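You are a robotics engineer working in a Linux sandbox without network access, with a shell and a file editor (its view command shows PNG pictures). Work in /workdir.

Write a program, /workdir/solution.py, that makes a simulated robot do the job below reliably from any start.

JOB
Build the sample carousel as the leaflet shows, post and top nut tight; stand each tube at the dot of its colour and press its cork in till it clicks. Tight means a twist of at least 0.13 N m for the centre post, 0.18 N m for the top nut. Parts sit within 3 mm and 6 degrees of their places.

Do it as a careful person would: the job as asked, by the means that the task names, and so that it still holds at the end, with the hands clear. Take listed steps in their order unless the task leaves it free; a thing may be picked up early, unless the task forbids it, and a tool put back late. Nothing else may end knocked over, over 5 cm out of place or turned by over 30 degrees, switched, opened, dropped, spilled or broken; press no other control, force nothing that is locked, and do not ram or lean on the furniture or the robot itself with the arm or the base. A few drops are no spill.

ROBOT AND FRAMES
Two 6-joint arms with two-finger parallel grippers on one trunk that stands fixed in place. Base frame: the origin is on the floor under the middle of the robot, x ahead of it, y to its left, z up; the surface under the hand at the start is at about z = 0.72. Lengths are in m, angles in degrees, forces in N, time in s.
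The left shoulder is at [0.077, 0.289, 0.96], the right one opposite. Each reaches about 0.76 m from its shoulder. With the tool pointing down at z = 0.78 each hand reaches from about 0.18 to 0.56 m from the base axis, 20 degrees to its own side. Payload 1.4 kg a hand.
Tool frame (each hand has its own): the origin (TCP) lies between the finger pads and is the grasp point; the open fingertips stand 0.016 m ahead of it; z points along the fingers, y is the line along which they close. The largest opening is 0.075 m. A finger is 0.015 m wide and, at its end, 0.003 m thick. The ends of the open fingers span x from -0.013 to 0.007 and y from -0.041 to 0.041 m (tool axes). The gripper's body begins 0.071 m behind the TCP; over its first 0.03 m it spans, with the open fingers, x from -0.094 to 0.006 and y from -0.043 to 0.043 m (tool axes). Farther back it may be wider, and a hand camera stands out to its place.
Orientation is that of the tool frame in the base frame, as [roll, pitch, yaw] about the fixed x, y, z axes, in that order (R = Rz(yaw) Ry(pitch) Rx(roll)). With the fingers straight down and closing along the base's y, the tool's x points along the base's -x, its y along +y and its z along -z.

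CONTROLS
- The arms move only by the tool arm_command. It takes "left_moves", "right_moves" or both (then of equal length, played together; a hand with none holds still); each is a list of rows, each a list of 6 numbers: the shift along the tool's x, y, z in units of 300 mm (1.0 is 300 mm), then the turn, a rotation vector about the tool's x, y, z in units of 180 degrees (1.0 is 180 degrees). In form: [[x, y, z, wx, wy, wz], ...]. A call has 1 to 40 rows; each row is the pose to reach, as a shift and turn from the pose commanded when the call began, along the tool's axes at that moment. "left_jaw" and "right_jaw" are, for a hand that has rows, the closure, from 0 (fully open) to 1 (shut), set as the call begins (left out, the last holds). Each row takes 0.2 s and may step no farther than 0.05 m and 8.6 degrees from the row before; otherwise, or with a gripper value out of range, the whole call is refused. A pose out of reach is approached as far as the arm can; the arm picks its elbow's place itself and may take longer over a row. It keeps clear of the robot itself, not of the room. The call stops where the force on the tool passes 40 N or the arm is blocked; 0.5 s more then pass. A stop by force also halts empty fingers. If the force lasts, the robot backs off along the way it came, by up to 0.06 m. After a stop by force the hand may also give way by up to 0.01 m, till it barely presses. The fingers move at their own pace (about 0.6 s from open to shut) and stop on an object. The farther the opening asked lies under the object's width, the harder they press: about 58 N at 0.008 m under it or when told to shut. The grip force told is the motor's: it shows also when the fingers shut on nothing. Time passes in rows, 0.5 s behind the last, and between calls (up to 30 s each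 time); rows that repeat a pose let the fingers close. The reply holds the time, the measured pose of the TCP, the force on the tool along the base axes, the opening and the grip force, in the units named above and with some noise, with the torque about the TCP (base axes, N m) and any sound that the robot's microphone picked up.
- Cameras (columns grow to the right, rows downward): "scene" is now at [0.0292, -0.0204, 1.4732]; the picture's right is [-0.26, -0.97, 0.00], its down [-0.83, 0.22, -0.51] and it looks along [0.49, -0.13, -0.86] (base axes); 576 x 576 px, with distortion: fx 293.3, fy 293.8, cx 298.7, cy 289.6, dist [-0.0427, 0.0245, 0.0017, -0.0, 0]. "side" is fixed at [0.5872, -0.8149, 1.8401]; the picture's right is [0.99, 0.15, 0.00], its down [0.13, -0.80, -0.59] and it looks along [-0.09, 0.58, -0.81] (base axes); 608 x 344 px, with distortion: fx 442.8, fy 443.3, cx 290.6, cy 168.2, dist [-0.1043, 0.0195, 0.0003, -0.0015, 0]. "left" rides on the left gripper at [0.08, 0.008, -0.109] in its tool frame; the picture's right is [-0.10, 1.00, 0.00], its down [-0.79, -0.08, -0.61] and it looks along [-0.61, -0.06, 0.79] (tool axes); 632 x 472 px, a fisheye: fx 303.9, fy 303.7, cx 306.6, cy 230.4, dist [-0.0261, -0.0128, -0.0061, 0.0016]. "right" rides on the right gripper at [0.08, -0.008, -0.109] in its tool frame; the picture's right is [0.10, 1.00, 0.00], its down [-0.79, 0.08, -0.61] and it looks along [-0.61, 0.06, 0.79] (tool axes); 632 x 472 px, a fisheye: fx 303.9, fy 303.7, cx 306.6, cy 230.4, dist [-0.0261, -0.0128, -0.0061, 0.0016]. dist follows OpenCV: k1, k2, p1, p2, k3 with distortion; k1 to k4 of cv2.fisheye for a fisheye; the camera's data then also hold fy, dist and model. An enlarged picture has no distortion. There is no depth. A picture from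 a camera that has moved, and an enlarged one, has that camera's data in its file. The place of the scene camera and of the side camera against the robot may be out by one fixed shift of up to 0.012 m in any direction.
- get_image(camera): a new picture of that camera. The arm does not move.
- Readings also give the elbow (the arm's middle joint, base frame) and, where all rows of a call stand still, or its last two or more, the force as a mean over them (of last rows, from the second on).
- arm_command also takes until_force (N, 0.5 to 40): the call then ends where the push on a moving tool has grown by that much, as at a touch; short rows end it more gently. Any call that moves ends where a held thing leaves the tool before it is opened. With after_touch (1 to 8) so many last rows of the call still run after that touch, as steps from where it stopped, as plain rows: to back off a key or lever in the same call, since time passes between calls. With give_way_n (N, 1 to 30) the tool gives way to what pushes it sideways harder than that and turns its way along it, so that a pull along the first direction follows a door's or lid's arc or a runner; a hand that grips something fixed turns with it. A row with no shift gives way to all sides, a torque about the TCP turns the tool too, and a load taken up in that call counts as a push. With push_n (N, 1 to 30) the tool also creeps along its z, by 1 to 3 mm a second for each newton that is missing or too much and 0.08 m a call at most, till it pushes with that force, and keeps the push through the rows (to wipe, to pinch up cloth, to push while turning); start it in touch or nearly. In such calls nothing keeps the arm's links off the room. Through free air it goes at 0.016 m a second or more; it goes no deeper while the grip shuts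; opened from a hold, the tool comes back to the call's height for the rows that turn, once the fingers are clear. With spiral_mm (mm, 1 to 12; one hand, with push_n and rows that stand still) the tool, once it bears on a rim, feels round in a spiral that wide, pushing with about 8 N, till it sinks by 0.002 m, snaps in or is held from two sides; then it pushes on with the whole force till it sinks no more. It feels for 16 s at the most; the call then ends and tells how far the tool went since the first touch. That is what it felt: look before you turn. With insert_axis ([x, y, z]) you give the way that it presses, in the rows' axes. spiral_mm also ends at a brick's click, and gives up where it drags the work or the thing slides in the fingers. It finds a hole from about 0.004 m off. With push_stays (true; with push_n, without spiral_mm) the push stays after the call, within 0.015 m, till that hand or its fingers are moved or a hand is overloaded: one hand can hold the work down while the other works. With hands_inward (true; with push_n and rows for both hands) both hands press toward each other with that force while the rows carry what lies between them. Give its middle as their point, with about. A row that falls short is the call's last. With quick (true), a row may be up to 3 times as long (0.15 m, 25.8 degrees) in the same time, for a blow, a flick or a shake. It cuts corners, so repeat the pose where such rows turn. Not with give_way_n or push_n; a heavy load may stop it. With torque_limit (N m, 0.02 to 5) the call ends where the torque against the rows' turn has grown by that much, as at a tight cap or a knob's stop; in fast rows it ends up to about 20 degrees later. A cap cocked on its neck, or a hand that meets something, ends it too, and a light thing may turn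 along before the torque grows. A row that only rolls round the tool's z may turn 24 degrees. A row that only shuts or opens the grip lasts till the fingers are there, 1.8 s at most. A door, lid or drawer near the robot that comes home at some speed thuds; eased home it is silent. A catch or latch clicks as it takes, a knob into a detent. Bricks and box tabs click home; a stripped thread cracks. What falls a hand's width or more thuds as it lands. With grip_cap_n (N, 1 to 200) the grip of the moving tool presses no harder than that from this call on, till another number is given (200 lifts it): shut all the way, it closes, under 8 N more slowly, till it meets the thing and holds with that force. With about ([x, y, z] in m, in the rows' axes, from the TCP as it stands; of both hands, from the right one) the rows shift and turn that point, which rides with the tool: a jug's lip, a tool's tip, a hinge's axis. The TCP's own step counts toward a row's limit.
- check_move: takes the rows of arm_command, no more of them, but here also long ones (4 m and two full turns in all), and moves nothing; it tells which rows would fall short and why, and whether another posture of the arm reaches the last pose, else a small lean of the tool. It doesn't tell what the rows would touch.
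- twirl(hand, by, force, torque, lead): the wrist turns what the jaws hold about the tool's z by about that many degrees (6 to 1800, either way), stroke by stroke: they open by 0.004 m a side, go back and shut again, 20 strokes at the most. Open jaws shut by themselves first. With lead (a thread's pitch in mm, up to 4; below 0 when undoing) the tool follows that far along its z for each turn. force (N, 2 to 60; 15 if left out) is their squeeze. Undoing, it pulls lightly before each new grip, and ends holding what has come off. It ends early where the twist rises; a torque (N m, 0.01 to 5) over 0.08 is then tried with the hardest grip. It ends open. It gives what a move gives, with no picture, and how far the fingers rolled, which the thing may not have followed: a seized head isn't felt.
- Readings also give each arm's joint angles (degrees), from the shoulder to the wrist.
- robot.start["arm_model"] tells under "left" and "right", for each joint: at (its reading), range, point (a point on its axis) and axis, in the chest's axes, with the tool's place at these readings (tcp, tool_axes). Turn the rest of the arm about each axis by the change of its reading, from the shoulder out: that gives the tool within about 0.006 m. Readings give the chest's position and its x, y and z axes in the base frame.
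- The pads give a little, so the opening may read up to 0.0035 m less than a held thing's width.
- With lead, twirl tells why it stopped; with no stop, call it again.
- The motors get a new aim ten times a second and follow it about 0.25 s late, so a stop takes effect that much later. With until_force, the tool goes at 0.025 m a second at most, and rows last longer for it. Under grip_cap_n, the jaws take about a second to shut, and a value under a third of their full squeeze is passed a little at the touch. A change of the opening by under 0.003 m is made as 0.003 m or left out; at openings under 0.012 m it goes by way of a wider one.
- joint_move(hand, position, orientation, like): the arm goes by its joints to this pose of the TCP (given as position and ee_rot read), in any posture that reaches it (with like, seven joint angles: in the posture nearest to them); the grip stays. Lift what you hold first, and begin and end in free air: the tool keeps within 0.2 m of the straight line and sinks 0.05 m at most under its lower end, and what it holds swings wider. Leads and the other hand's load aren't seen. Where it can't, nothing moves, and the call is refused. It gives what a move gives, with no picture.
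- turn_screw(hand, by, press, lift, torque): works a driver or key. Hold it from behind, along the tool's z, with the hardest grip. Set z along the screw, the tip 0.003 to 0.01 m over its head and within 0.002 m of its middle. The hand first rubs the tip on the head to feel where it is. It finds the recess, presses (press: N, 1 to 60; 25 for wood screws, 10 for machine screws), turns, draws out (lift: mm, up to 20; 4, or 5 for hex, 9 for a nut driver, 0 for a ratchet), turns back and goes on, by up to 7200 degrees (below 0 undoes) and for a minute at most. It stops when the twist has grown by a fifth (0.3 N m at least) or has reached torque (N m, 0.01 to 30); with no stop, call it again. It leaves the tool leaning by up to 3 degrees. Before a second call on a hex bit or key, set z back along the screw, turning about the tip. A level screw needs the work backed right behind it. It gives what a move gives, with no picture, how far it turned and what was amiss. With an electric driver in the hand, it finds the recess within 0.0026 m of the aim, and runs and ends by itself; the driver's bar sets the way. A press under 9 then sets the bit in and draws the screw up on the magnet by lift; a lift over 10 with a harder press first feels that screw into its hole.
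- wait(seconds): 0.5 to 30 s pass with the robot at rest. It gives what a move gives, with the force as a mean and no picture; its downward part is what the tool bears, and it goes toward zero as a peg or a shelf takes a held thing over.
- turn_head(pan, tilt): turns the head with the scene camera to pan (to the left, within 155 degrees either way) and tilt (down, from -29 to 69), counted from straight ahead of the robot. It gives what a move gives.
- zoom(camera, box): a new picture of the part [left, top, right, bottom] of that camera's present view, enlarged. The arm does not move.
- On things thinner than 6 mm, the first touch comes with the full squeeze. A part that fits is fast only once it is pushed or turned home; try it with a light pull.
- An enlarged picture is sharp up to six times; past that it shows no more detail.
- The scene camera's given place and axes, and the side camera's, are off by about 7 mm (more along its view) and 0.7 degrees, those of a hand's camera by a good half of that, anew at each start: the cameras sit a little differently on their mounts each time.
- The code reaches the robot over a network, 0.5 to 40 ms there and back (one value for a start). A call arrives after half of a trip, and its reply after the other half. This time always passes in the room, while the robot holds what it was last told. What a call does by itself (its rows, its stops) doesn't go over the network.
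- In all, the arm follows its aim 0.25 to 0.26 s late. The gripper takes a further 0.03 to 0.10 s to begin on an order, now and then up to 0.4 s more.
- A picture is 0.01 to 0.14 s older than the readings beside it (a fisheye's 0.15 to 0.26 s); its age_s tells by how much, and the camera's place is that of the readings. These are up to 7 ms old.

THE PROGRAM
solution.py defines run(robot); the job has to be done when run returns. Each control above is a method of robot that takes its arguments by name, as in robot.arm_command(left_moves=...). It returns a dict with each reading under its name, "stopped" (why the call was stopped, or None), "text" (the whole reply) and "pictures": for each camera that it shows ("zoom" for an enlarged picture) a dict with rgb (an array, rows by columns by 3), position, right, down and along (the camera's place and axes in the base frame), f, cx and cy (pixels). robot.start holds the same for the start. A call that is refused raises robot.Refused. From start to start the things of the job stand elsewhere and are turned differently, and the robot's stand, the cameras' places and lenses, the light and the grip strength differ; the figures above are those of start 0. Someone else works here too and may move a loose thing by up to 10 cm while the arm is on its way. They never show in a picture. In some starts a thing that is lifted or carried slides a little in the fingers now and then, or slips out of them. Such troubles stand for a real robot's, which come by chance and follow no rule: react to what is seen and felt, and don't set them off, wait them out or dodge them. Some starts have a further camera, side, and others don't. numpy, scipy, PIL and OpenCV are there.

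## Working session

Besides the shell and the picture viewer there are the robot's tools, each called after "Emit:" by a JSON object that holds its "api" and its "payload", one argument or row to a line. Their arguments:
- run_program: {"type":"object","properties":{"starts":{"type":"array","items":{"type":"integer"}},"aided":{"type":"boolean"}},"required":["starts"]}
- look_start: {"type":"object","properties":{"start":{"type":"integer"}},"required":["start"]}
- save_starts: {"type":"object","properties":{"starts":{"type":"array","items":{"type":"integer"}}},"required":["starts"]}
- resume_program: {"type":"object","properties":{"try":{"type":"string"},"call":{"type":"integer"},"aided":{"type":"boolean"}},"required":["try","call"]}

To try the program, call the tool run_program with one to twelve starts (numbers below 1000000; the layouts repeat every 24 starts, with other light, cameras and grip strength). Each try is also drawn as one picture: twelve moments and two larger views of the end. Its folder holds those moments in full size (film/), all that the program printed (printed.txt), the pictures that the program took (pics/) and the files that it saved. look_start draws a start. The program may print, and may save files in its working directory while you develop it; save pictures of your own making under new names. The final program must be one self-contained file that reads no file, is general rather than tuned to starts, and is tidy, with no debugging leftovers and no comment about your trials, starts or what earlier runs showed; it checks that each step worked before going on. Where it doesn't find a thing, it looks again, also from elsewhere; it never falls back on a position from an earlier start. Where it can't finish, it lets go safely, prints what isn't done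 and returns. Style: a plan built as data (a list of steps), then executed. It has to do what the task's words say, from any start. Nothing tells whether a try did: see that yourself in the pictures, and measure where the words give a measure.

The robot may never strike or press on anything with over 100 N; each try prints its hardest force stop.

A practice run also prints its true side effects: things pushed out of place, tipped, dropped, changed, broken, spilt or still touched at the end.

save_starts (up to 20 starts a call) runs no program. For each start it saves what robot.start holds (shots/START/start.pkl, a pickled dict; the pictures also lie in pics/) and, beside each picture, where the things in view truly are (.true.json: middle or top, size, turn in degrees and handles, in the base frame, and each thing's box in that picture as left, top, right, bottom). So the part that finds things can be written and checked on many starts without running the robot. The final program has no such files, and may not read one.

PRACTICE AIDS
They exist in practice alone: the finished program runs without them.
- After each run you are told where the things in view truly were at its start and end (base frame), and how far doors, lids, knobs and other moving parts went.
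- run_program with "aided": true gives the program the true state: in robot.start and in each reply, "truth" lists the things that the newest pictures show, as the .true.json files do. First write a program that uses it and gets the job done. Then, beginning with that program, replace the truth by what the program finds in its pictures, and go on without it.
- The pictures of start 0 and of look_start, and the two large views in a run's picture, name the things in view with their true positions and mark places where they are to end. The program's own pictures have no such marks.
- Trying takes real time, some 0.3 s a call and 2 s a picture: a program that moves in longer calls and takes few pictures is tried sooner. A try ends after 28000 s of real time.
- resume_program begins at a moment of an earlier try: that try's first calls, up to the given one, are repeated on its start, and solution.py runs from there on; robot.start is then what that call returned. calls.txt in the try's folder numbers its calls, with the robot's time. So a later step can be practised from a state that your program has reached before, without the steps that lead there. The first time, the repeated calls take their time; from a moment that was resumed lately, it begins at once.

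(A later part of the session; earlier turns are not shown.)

View /workdir/v/a.png

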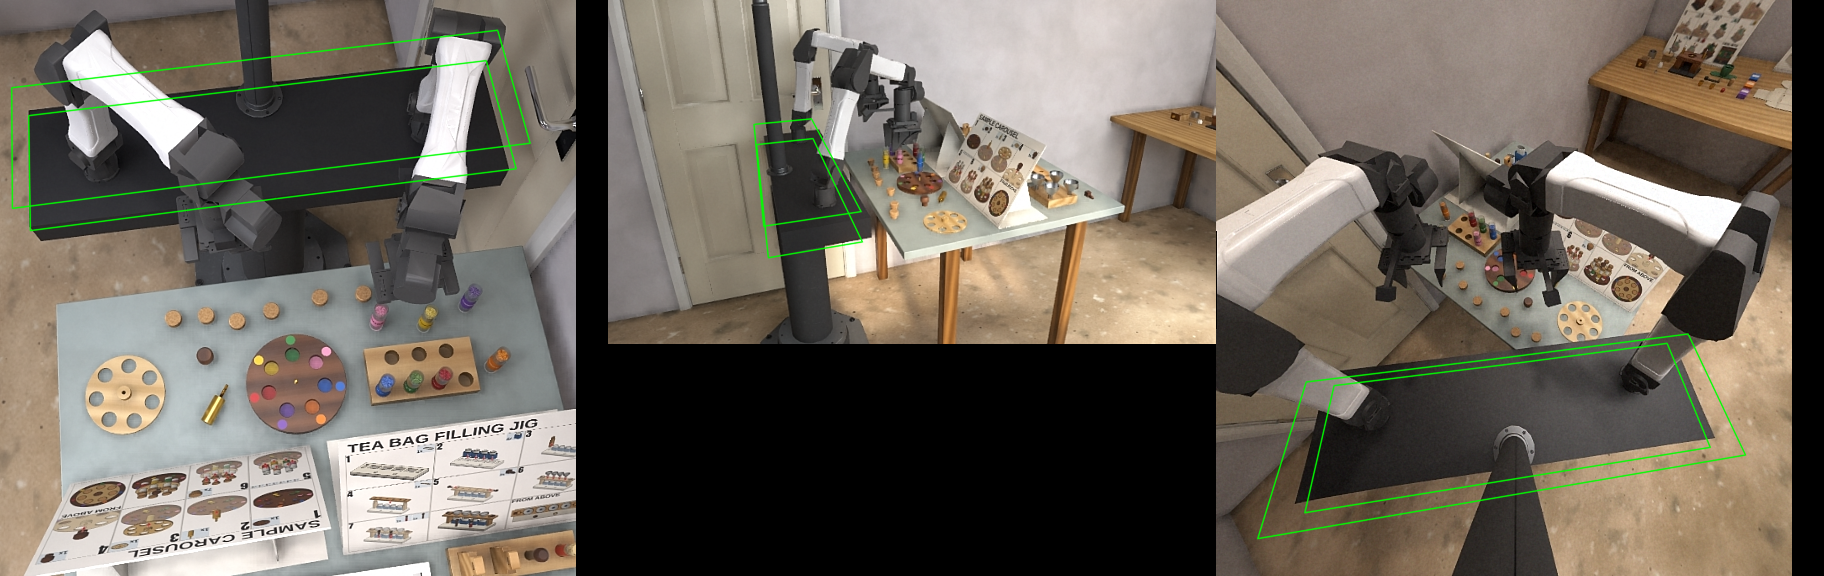

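```bash
cd /workdir; ls; wc -l src/*; cat src/00_head.py src/10_geometry.py
```

```text
dev
kin0.py
mont.py
pics
runs
shots
solution.py
src
start0
summ.py
v
    9 src/00_head.py
  114 src/10_geometry.py
   87 src/15_view.py
  174 src/20_arm.py
  384 total
"""Builds the sample carousel: post, disc, top nut, seven tubes, seven corks."""

import itertools
import math
from dataclasses import dataclass, field

import cv2
import numpy as np
from scipy.spatial.transform import Rotation


# ---------------------------------------------------------------------------
# Geometry
# ---------------------------------------------------------------------------

UP = np.array([0.0, 0.0, 1.0])


def unit(v):
    v = np.asarray(v, float)
    return v / np.maximum(np.linalg.norm(v, axis=-1, keepdims=True), 1e-12)


def length(v):
    return float(np.linalg.norm(v))


def wrap(angle, period=360.0):
    return (angle + period / 2) % period - period / 2


def heading(v):
    return math.degrees(math.atan2(v[1], v[0]))


def toward(azimuth):
    return np.array([math.cos(math.radians(azimuth)), math.sin(math.radians(azimuth)), 0.0])


def rotation(vector):
    return cv2.Rodrigues(np.asarray(vector, float))[0]


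def rotvec(R):
    return Rotation.from_matrix(R).as_rotvec()


def about(axis, degrees):
    return rotation(np.asarray(axis, float) * math.radians(degrees))


def frame(R=None, p=None):
    T = np.eye(4)
    if R is not None:
        T[:3, :3] = R
    if p is not None:
        T[:3, 3] = p
    return T


def inverse(T):
    return frame(T[:3, :3].T, -T[:3, :3].T @ T[:3, 3])


def carry(T, points):
    return np.asarray(points, float) @ T[:3, :3].T + T[:3, 3]


def shifted(T, offset):
    return frame(T[:3, :3], T[:3, 3] + offset)


def turned(T, R, pivot):
    """The pose T after a turn R about the point pivot."""
    return frame(R @ T[:3, :3], pivot + R @ (T[:3, 3] - pivot))


def nudge(twist):
    return frame(rotation(twist[3:]), twist[:3])


def twist_of(T):
    return np.r_[T[:3, 3], rotvec(T[:3, :3])]


def skew(v):
    return np.array([[0, -v[2], v[1]], [v[2], 0, -v[0]], [-v[1], v[0], 0.0]])


def adjoint(T):
    R = T[:3, :3]
    return np.block([[R, skew(T[:3, 3]) @ R], [np.zeros((3, 3)), R]])


def aligning(a, b):
    """The smallest turn that takes direction a to direction b."""
    axis = np.cross(a, b)
    return rotation(unit(axis) * math.atan2(length(axis), a @ b))


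def gap(A, B):
    """Distance in metres and angle in degrees between two poses."""
    twist = twist_of(inverse(A) @ B)
    return length(twist[:3]), math.degrees(length(twist[3:]))


def tool_axes(azimuth, lean, roll=0.0):
    """Fingers down, closing level, then leaned so that their tips point toward azimuth."""
    return about(UP, azimuth) @ about([0, 1, 0], -lean) @ np.diag([-1.0, 1, -1]) @ about(UP, roll)


def ring(radius, z=0.0, count=24, centre=(0, 0, 0)):
    a = np.arange(count) * 2 * np.pi / count
    return np.c_[radius * np.cos(a), radius * np.sin(a), np.full(count, z)] + centre


def straight(A, B, step=0.035, turn=7.0):
    """Poses along the straight way from A to B, without A."""
    distance, angle = gap(A, B)
    count = max(1, math.ceil(max(distance / step, angle / turn)))
    spin = rotvec(A[:3, :3].T @ B[:3, :3])
    return [frame(A[:3, :3] @ rotation(spin * s), A[:3, 3] + (B[:3, 3] - A[:3, 3]) * s)
            for s in np.arange(1, count + 1) / count]
```

```bash
cd /workdir; cat src/15_view.py src/20_arm.py
```

```text
# ---------------------------------------------------------------------------
# Pictures
# ---------------------------------------------------------------------------

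class View:
    """A picture with its lens. `told` is the camera pose that came with it, `camera` the best estimate."""

    def __init__(self, picture, source):
        self.source = source
        self.rgb = np.ascontiguousarray(picture["rgb"], np.uint8)
        self.size = np.array(self.rgb.shape[1::-1])
        self.focal = np.array([picture["f"], picture.get("fy", picture["f"])], float)
        self.centre = np.array([picture["cx"], picture["cy"]], float)
        self.model = picture.get("model")
        self.dist = np.array(picture.get("dist", np.zeros(5)), float)
        axes = np.c_[picture["right"], picture["down"], picture["along"]]
        self.told = frame(Rotation.from_matrix(axes).as_matrix(), picture["position"])
        self.camera = self.told
        self.read = self.tool = self.blind = None

    def pixels(self, points):
        """Pixels of points given in the camera's frame."""
        k = self.dist
        xy = points[..., :2] / np.maximum(points[..., 2:], 1e-6)
        if self.model == "fisheye":
            off_axis = np.linalg.norm(points[..., :2], axis=-1, keepdims=True) + 1e-12
            angle = np.minimum(np.arctan2(off_axis, points[..., 2:]), 1.3)
            xy = points[..., :2] / off_axis * angle * np.polyval([k[3], k[2], k[1], k[0], 1], angle ** 2)
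        elif self.model:
            xy = xy * np.polyval([k[4], k[1], k[0], 1], np.minimum((xy ** 2).sum(-1, keepdims=True), 4))
        return xy * self.focal + self.centre

    def project(self, points):
        return self.pixels(carry(inverse(self.camera), points))

    def rays(self, pixels):
        """Unit directions, in the camera's frame, through the pixels."""
        xy = ((np.asarray(pixels, float) - self.centre) / self.focal).reshape(-1, 1, 2)
        if self.model == "fisheye":
            xy = cv2.fisheye.undistortPoints(xy, np.eye(3), self.dist)
        elif self.model:
            xy = cv2.undistortPoints(xy, np.eye(3), self.dist)
        return unit(np.c_[xy.reshape(-1, 2), np.ones(len(xy))])

    def shows(self, pixels, border=0):
        inside = ((pixels >= border) & (pixels <= self.size - 1 - border)).all(-1)
        if self.blind is not None:
            inside &= sample(self.blind, pixels) < 0.5
        return inside

    def box_around(self, points):
        """A square box in the picture around points given in the camera's frame."""
        pixels = np.clip(self.pixels(points), 0, self.size)
        low, high = pixels.min(0), pixels.max(0)
        half = np.clip((high - low).max() / 2, 55, self.size.min() / 2)
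        middle = np.clip((low + high) / 2, half, self.size - half)
        return [int(round(v)) for v in np.r_[middle - half, middle + half]]

    def smooth(self, sigma=1.0):
        return cv2.GaussianBlur(self.rgb.astype(np.float32), (0, 0), sigma)


def sample(image, pixels):
    """Interpolated values of an image at an array of pixels of any shape."""
    flat = np.clip(np.reshape(pixels, (-1, 2)), -9, 9999).astype(np.float32)
    grid = np.resize(flat, (len(flat) // 1024 + 1, 1024, 2))
    values = cv2.remap(image, grid[..., 0], grid[..., 1], cv2.INTER_LINEAR, borderMode=cv2.BORDER_REPLICATE)
    return values.reshape(-1, *image.shape[2:])[:len(flat)].reshape(pixels.shape[:-1] + image.shape[2:])


def hue_saturation(rgb):
    hsv = cv2.cvtColor(np.asarray(rgb, np.float32).reshape(-1, 1, 3), cv2.COLOR_RGB2HSV).reshape(np.shape(rgb))
    return hsv[..., 0], hsv[..., 1]


def peaks(score, radius, floor):
    """Row and column of the local maxima of a map, best first."""
    score = np.asarray(score, np.float32)
    disc = cv2.getStructuringElement(cv2.MORPH_ELLIPSE, (2 * radius + 1, 2 * radius + 1))
    cells = np.argwhere((score >= cv2.dilate(score, disc)) & (score > floor))
    found = []
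    for cell in cells[np.argsort(-score[tuple(cells.T)])]:
        if all(length(cell - other) > radius for other in found):
            found.append(cell)
    return np.array(found, int).reshape(-1, 2)


# ---------------------------------------------------------------------------
# One arm: kinematics, its calibration, motion
# ---------------------------------------------------------------------------

SHOULDER_OUT, SHOULDER_UP, UPPER_ARM = 0.02, 0.0409, 0.264
FOREARM = np.array([0.245, 0.0, 0.06])
WRIST_LINK, ROLL_LINK = 0.074, 0.0353
FLANGE = frame([[0, 0, 1], [0, 1, 0], [-1, 0, 0]], [0.131, 0, -0.044])
JOINT_AXES = np.eye(3)[[2, 1, 1, 1, 2, 0]]
ELBOW_STRAIGHT = math.degrees(math.atan2(FOREARM[2], FOREARM[0]))
FULL_OPENING = 0.075
MAX_ROWS = 40


class Trouble(Exception):
    """A step did not go as planned."""


class Hand:
    """An arm with its gripper and camera.

    Poses are true poses of the fingers in the room, unless they are called `read`:
    those are what the motors report. `errors` and `eye` convert between the two.
    """

    def __init__(self, robot, side):
        start = robot.start
        model = start["arm_model"][side]
        self.robot, self.side = robot, side
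        self.sign = 1 if side == "left" else -1
        self.root = np.add(start["chest position"], model["point"][0])
        self.limits = np.delete(np.array(model["range"], float), 2, axis=0)
        self.limits[2, 0] = ELBOW_STRAIGHT
        self.reply = start
        self.lens = View(start["pictures"][side], side)
        self.mount = inverse(self.read) @ self.lens.told
        self.eye = self.mount.copy()
        self.errors = np.zeros((7, 6))
        self.load = None
        self.load_pose = None

    # Kinematics

    def links(self, joints, errors=None):
        """Frames of the six links and of the tool."""
        angles = (joints - np.array([0, 0, 90, 0, 90, 0])) * [-self.sign, 1, 1, 1, self.sign, -self.sign]
        offsets = (self.root, [SHOULDER_OUT, 0, SHOULDER_UP], [0, 0, UPPER_ARM], FOREARM,
                   [WRIST_LINK, 0, 0], [ROLL_LINK, 0, 0])
        steps = [frame(about(axis, angle), offset) for axis, angle, offset in zip(JOINT_AXES, angles, offsets)]
        T, frames = np.eye(4), []
        for i, step in enumerate(steps + [FLANGE]):
            T = T @ step if errors is None else T @ step @ nudge(errors[i])
            frames.append(T)
        return frames

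    def joints(self, read):
        """Joint angles for a read pose; beyond reach the elbow comes out past straight."""
        R = read[:3, :3]
        wrist = read[:3, 3] - (FLANGE[0, 3] + ROLL_LINK) * R[:, 2] + FLANGE[2, 3] * R[:, 0] - self.root
        swing = math.atan2(wrist[1], wrist[0])
        R = rotation([0, 0, -swing]) @ R
        side = math.asin(min(1.0, max(-1.0, R[1, 2])))
        pitch = math.atan2(-R[2, 2], R[0, 2])
        out = math.hypot(wrist[0], wrist[1]) - SHOULDER_OUT - WRIST_LINK * math.cos(pitch)
        up = wrist[2] - SHOULDER_UP + WRIST_LINK * math.sin(pitch)
        span, fore = math.hypot(out, up), length(FOREARM)
        cosine = (UPPER_ARM ** 2 + span ** 2 - fore ** 2) / (2 * UPPER_ARM * span)
        upper = math.pi / 2 - math.atan2(up, out) - math.acos(min(1.0, cosine))
        lower = math.radians(ELBOW_STRAIGHT) - math.atan2(up - UPPER_ARM * math.cos(upper),
                                                          out - UPPER_ARM * math.sin(upper))
        rest = (rotation([0, pitch, 0]) @ rotation([0, 0, side])).T @ R
        joints = np.degrees([-self.sign * swing, upper, lower - upper + math.pi / 2, pitch - lower,
                             math.pi / 2 + self.sign * side, -self.sign * math.atan2(rest[2, 1], rest[1, 1])])
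        joints[2] -= 100 * max(0.0, span - UPPER_ARM - fore)
        joints[3] = wrap(joints[3])
        return joints

    def distortion(self, read):
        """The true tool frame, seen from the read one."""
        joints = self.joints(read)
        return inverse(self.links(joints)[-1]) @ self.links(joints, self.errors)[-1] @ self.mount @ inverse(self.eye)

    def to_read(self, pose):
        read = pose
        for _ in range(2):
            read = pose @ inverse(self.distortion(read))
        return read

    def slack(self, joints):
        """Degrees to the nearest joint limit; the elbow's count half, as its last ones add no reach."""
        room = np.minimum(joints - self.limits[:, 0], self.limits[:, 1] - joints)
        room[2] /= 2
        return float(room.min())

    def bearing(self, point):
        return heading(point - self.root)

    # Readings

    @property
    def read(self):
        R = Rotation.from_euler("xyz", self.reply[self.side + "_ee_rot"], degrees=True).as_matrix()
        return frame(R, self.reply[self.side + "_position"])

    @property
    def pose(self):
        return self.read @ self.distortion(self.read)

    @property
    def opening(self):
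        return self.reply[self.side + "_width"]

    @property
    def force(self):
        return np.array(self.reply.get(self.side + "_mean force", self.reply[self.side + "_force"]))

    @property
    def torque(self):
        return np.array(self.reply[self.side + "_torque"])

    # Motion

    def play(self, reads, opening=None, **options):
        """Runs through read poses. The rows start from the measured pose, which cancels the arm's sag."""
        if opening is not None:
            options[self.side + "_jaw"] = float(np.clip(1 - opening / FULL_OPENING, 0, 1))
        origin = self.read
        for first in range(0, len(reads), MAX_ROWS):
            batch = reads[first:first + MAX_ROWS]
            rows = [twist_of(inverse(origin) @ T) / np.repeat([0.3, np.pi], 3) for T in batch]
            self.reply = self.robot.arm_command(**{self.side + "_moves": np.round(rows, 6).tolist()}, **options)
            if self.reply["stopped"]:
                break
            origin = batch[-1]
        return self.reply["stopped"]

    def slide(self, pose, step=0.02, rest=0, **options):
        """A straight move; returns why it stopped early, if it did."""
        reads = straight(self.read, self.to_read(pose), step, step * 250)
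        return self.play(reads + reads[-1:] * rest, **options)

    def settle(self, pose, tolerance=0.0005, tries=4):
        """Small corrections until friction lets the arm rest at the pose."""
        for _ in range(tries):
            distance, angle = gap(self.pose, pose)
            if distance < tolerance and angle < tolerance * 700:
                break
            self.slide(pose)

    def jaws(self, opening, rows=4, **options):
        return self.play([self.read] * rows, opening, **options)

    def pause(self, seconds=0.5):
        self.reply = self.robot.wait(seconds=seconds)

    # Pictures

    def look(self, points=None):
        """A picture of the hand's camera, enlarged on the given points of the room if there are any."""
        if points is None:
            picture = self.robot.get_image(camera=self.side)["pictures"][self.side]
        else:
            box = self.lens.box_around(carry(inverse(self.pose @ self.eye), points))
            picture = self.robot.zoom(camera=self.side, box=box)["pictures"]["zoom"]
        view = View(picture, self.side)
        view.read = view.told @ inverse(self.mount)
        self.locate(view)
        return view

    def locate(self, view):
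        view.tool = view.read @ self.distortion(view.read)
        view.camera = view.tool @ self.eye
```

```bash
cd /workdir; cat dev/vis0.py; cat dev/t7.py; cat solution.py
```

```text
from core import *
from scipy.optimize import least_squares
COL=['green','yellow','red','purple','orange','blue','pink']
ANG=np.arange(7)*2*np.pi/7
DIRS=np.c_[np.cos(ANG),np.sin(ANG),0*ANG]
def hueclass(rgb):
    hsv=cv2.cvtColor(cv2.GaussianBlur(rgb,(0,0),1),cv2.COLOR_RGB2HSV_FULL).astype(float)
    h=hsv[...,0]*360/256; s=hsv[...,1]/255; v=hsv[...,2]/255
    return [ (h>90)&(h<160)&(s>.25)&(v>.3),(h>38)&(h<60)&(s>.45)&(v>.5),((h>350)|(h<8))&(s>.5)&(v>.55),(h>255)&(h<295)&(s>.25)&(v>.4),(h>18)&(h<32)&(s>.58)&(v>.7),(h>200)&(h<240)&(s>.35)&(v>.45),(h>315)&(h<350)&(s>.2)&(s<.45)&(v>.65)]
def profiles(img,uv,n,half,step=0.5):
    t=np.arange(-half,half+1e-6,step)
    P=(uv[:,None]+t[None,:,None]*n[:,None]).astype(np.float32)
    ok=(P[...,0].min(1)>=0)&(P[...,1].min(1)>=0)&(P[...,0].max(1)<img.shape[1]-1)&(P[...,1].max(1)<img.shape[0]-1)
    return t,cv2.remap(img,P[...,0],P[...,1],cv2.INTER_LINEAR),ok
def edges(img,uv,n,half):
    t,pr,ok=profiles(img,uv,n,half+1)
    g=np.linalg.norm(pr[:,2:]-pr[:,:-2],axis=2); t=t[1:-1]
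    k=np.clip(np.argmax(g*np.exp(-.5*(t/half)**2),1),1,len(t)-2); i=np.arange(len(k))
    a,b,c=g[i,k-1],g[i,k],g[i,k+1]
    d=np.clip(.5*(a-c)/np.minimum(a-2*b+c,-1e-6),-1,1)
    return t[k]+.5*d,b*ok
def fit(pic,model,x,halves=(8,4,2),img=None):
    if img is None: img=cv2.GaussianBlur(pic['rgb'].astype(np.float32),(0,0),1.0)
    for half in halves:
        P,Q=model(x); uv=project(pic,P); tg=project(pic,Q)-uv
        n=np.c_[tg[:,1],-tg[:,0]]; n/=np.linalg.norm(n,axis=1)[:,None]
        d,g=edges(img,uv,n,half); w=(g>3)*1.
        e=uv+d[:,None]*n
        s=least_squares(lambda x:w*((project(pic,model(x)[0])-e)*n).sum(1),x,loss='cauchy',f_scale=half/6,x_scale='jac',diff_step=None,max_nfev=15)
        x=s.x
    return x,s.fun[w>0],e
def rings(cs,rs,n=24):
    a=np.linspace(0,2*np.pi,n,endpoint=False); u=np.c_[np.cos(a),np.sin(a),0*a]; v=np.c_[-np.sin(a),np.cos(a),0*a]
    P=np.concatenate([c+r*u for c,r in zip(cs,rs)]); return P,P+1e-4*np.tile(v,(len(cs),1))
def base_init(pic,c):
    C=cam_T(pic); cands=[]
    for k,m in enumerate(hueclass(pic['rgb'])):
        m=cv2.morphologyEx(m.astype(np.uint8),cv2.MORPH_OPEN,np.ones((3,3)))
        n,l,st,ce=cv2.connectedComponentsWithStats(m)
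        for i in range(1,n):
            if st[i,4]<100: continue
            d=C[:3,:3]@[(ce[i,0]-pic['cx'])/pic['f'],(ce[i,1]-pic['cy'])/pic['f'],1]
            P=C[:3,3]+d*(0.74-C[2,3])/d[2]
            if np.linalg.norm(P-c)<0.13: cands.append((k,P,ce[i]))
    best=None
    for k,P,_ in cands:
        for l,Q,_ in cands:
            if l<=k: continue
            a=(Q-P); b=0.0785*(DIRS[l]-DIRS[k]); s=complex(*a[:2])/complex(*b[:2])
            if abs(abs(s)-1)>0.15: continue
            pred=[complex(*P[:2])+s*complex(*(0.0785*(DIRS[j]-DIRS[k]))[:2]) for j in range(7)]
            mt={}
            for j,R,uv in cands:
                e=abs(complex(*R[:2])-pred[j])
                if e<0.010 and e<mt.get(j,(1,))[0]: mt[j]=(e,uv)
            sc=sum(1-e/0.02 for e,_ in mt.values())
            if best is None or sc>best[0]: best=(sc,mt)
    if best is None or len(best[1])<4: return None
    mt=best[1]; K=np.array([[pic['f'],0,pic['cx']],[0,pic['f'],pic['cy']],[0,0,1]])
    ok,rv,tv=cv2.solvePnP(np.array([0.0785*DIRS[j] for j in mt]),np.array([mt[j][1] for j in mt]),K,None,flags=cv2.SOLVEPNP_IPPE)
    return np.r_[rv.ravel(),tv.ravel()]
from t3 import *
def jac(h,q,t,p,X0):
    sg=1 if h=='left' else -1; AX=[5,4,4,4,5,3]; SG=[-sg,1,1,1,sg,-sg]
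    G=p[:42].reshape(7,6); Ts=fk(h,q+p[42:48]*t,True); T=np.eye(4); prev=np.eye(4); Fr=[]
    for i,Ti in enumerate(Ts):
        T=T@inv(prev)@Ti@se(G[i]); prev=Ti; Fr.append(T)
    C=T@X0; j=np.zeros((6,54))
    for i in range(7): j[:,6*i:6*i+6]=adj(inv(C)@Fr[i])
    for i in range(6): j[:,42+i]=j[:,6*i+AX[i]]*SG[i]*np.radians(t[i])
    return C,j
def cv(sj,sr,st,sk,k0,n=7):
    out=[];berr=[]
    for s,h,B,X0,qs,M in data:
        taus=np.array([gtorque(h,q) for q in qs]); rng=np.random.default_rng(0)
        sig=np.r_[np.tile([st]*3+[np.radians(sr)]*3,6),[.004]*3,[.008]*3,np.array([1,1,1,3,3,1])*sk,[.1,.1,.002,1e-4,1e-4,.3]]
        for i,a in enumerate([5,4,4,4,5,3]): sig[6*i+a]=np.radians(sj)
        p0=np.zeros(54); p0[42:48]=k0
        for rep in range(5):
            idx=rng.permutation(30); p=p0.copy()
            def one(i):
                C,j=jac(h,qs[i],taus[i],p,X0); Bb=B@se(p[48:]); j[:,48:]=-adj(inv(C)@Bb)
                A=adj(inv(M[i])); return A@j,A@lg(inv(C)@Bb@inv(M[i]))
            w=np.array([1/.0007]*3+[57.3/.1]*3)
            for it in range(3):
                JR=[one(i) for i in idx[:n]]
                p=p+np.linalg.lstsq(np.vstack([j*w[:,None] for j,r in JR]+[np.diag(1/sig)]),np.concatenate([r*w for j,r in JR]+[(p0-p)/sig]),rcond=None)[0]
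            out+=[one(i)[1] for i in idx[n:]]; berr.append(p[48:])
    u=[1e3]*3+[57.3]*3
    print(sj,sr,st,sk,k0,n,np.percentile(np.abs(out),80,axis=0).__mul__(u).round(2),'base',(np.sqrt(np.mean(np.square(berr),0))*u).round(1)[[0,1,5]])
cv(2,.001,1e-5,1e-4,0)
cv(2,.1,5e-4,1e-4,0)
cv(2,.3,1e-3,1e-4,0)
cv(2,.3,2e-3,1e-4,0)
cv(2,.1,2e-3,1e-4,0)
cv(2,.3,5e-4,1e-4,0)
cv(2,.6,1e-3,1e-4,0)
cv(2,.3,1e-3,.1,0)
cv(2,.3,1e-3,.05,[0,.03,.06,.35,.5,0])
cv(1.2,.3,1e-3,.05,[0,.03,.06,.35,.5,0])
cv(1.2,.3,1e-3,.05,[0,.03,.06,.35,.5,0],4)
cv(1.2,.3,1e-3,.05,[0,.03,.06,.35,.5,0],15)
import sys; sys.path.insert(0,'/workdir/dev')
from core import *
def run(robot):
    r=robot.start; log=[]
    arms={h:Arm(robot,h) for h in ('left','right')}
    X={h:inv(read_T(r,h))@cam_T(r['pictures'][h]) for h in arms}
    def snap(h,P,tag):
        a=arms[h]; z=robot.zoom(camera=h,box=zoom_box(r['pictures'][h],a.T@X[h],P))
        log.append(dict(tag=tag,h=h,T={k:arms[k].T for k in arms},w=a.r[h+'_width'],pic=z['pictures']['zoom']))
    def full(h,tag):
        log.append(dict(tag=tag,h=h,T={k:arms[k].T for k in arms},w=arms[h].r[h+'_width'],pic=robot.get_image(camera=h)['pictures'][h]))
    R,L=arms['right'],arms['left']
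    L.go(frame(tool_R(0,0),[0.22,0.33,0.98]))
    for jaw in (0,0.6,1):
        R.go(frame(tool_R(0,30),[0.36,-0.2,0.95]),jaw=jaw,hold=5); full('right',f'jaw{jaw}')
        snap('right',ap(R.T,[[0,.045,0.02],[0,-.045,0.02],[0,0,-.06]]),f'jawz{jaw}')
    R.go(R.cmd,jaw=0.6)
    def look(h,c,az,tilt,off,d,tag,s):
        a=arms[h]; Rm=tool_R(az,tilt); ray=Rm@unit([off,0,1]); T=frame(Rm,np.array(c)-ray*d-Rm@X[h][:3,3])
        print(tag,T[:3,3],margin(h,T))
        if margin(h,T)<0: return
        up=lambda T: frame(T[:3,:3],[T[0,3],T[1,3],max(T[2,3],0.9)])
        a.go(up(a.cmd),up(T),T,hold=2); snap(h,np.r_[circle(np.array(c)+Z*s*.8,s),circle(np.array(c)-Z*s*.8,s)],tag)
    for name,s in (('top nut',.026),('centre post',.045),('tube disc',.085),('cork',.026)):
        c=truth(r,name)[-1]['centre']
        az=np.degrees(np.arctan2(c[1]+.3,c[0]-.06))
        look('right',c,az,0,-.25,.22,name+' high',s)
        look('right',c,az,50,.2,.17,name+' low',s)
    # gripper seen by the other hand
    R.go(frame(R.cmd[:3,:3],R.cmd[:3,3]*[1,1,0]+[0,0,.92]))
    for az in (0,-60,60):
        R.go(frame(tool_R(az,0),[0.33,-0.12,0.9]),hold=2)
        L.go(frame(tool_R(-80,70),[0.3,0.12,1.02]),jaw=0,hold=2)
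        snap('left',ap(R.T,[[.13,0,.03],[-.13,0,.03],[.13,0,-.25],[-.13,0,-.25]]),f'grip{az}')
        snap('left',ap(R.T,[[.03,0,.03],[-.08,0,.03],[.03,0,-.09],[-.08,0,-.09]]),f'gripz{az}')
    R.go(frame(tool_R(0,0),[0.22,-0.33,0.98]))
    L.go(frame(tool_R(0,20),[0.3,0.25,1.0]))
    c=truth(r,'rose tube')[-1]['centre']; az=np.degrees(np.arctan2(c[1]-.3,c[0]-.06))
    look('left',c,az,0,-.25,.24,'tube high',.055)
    look('left',c,az,55,.0,.22,'tube low',.055)
    pickle.dump(log,open('log.pkl','wb'))
```

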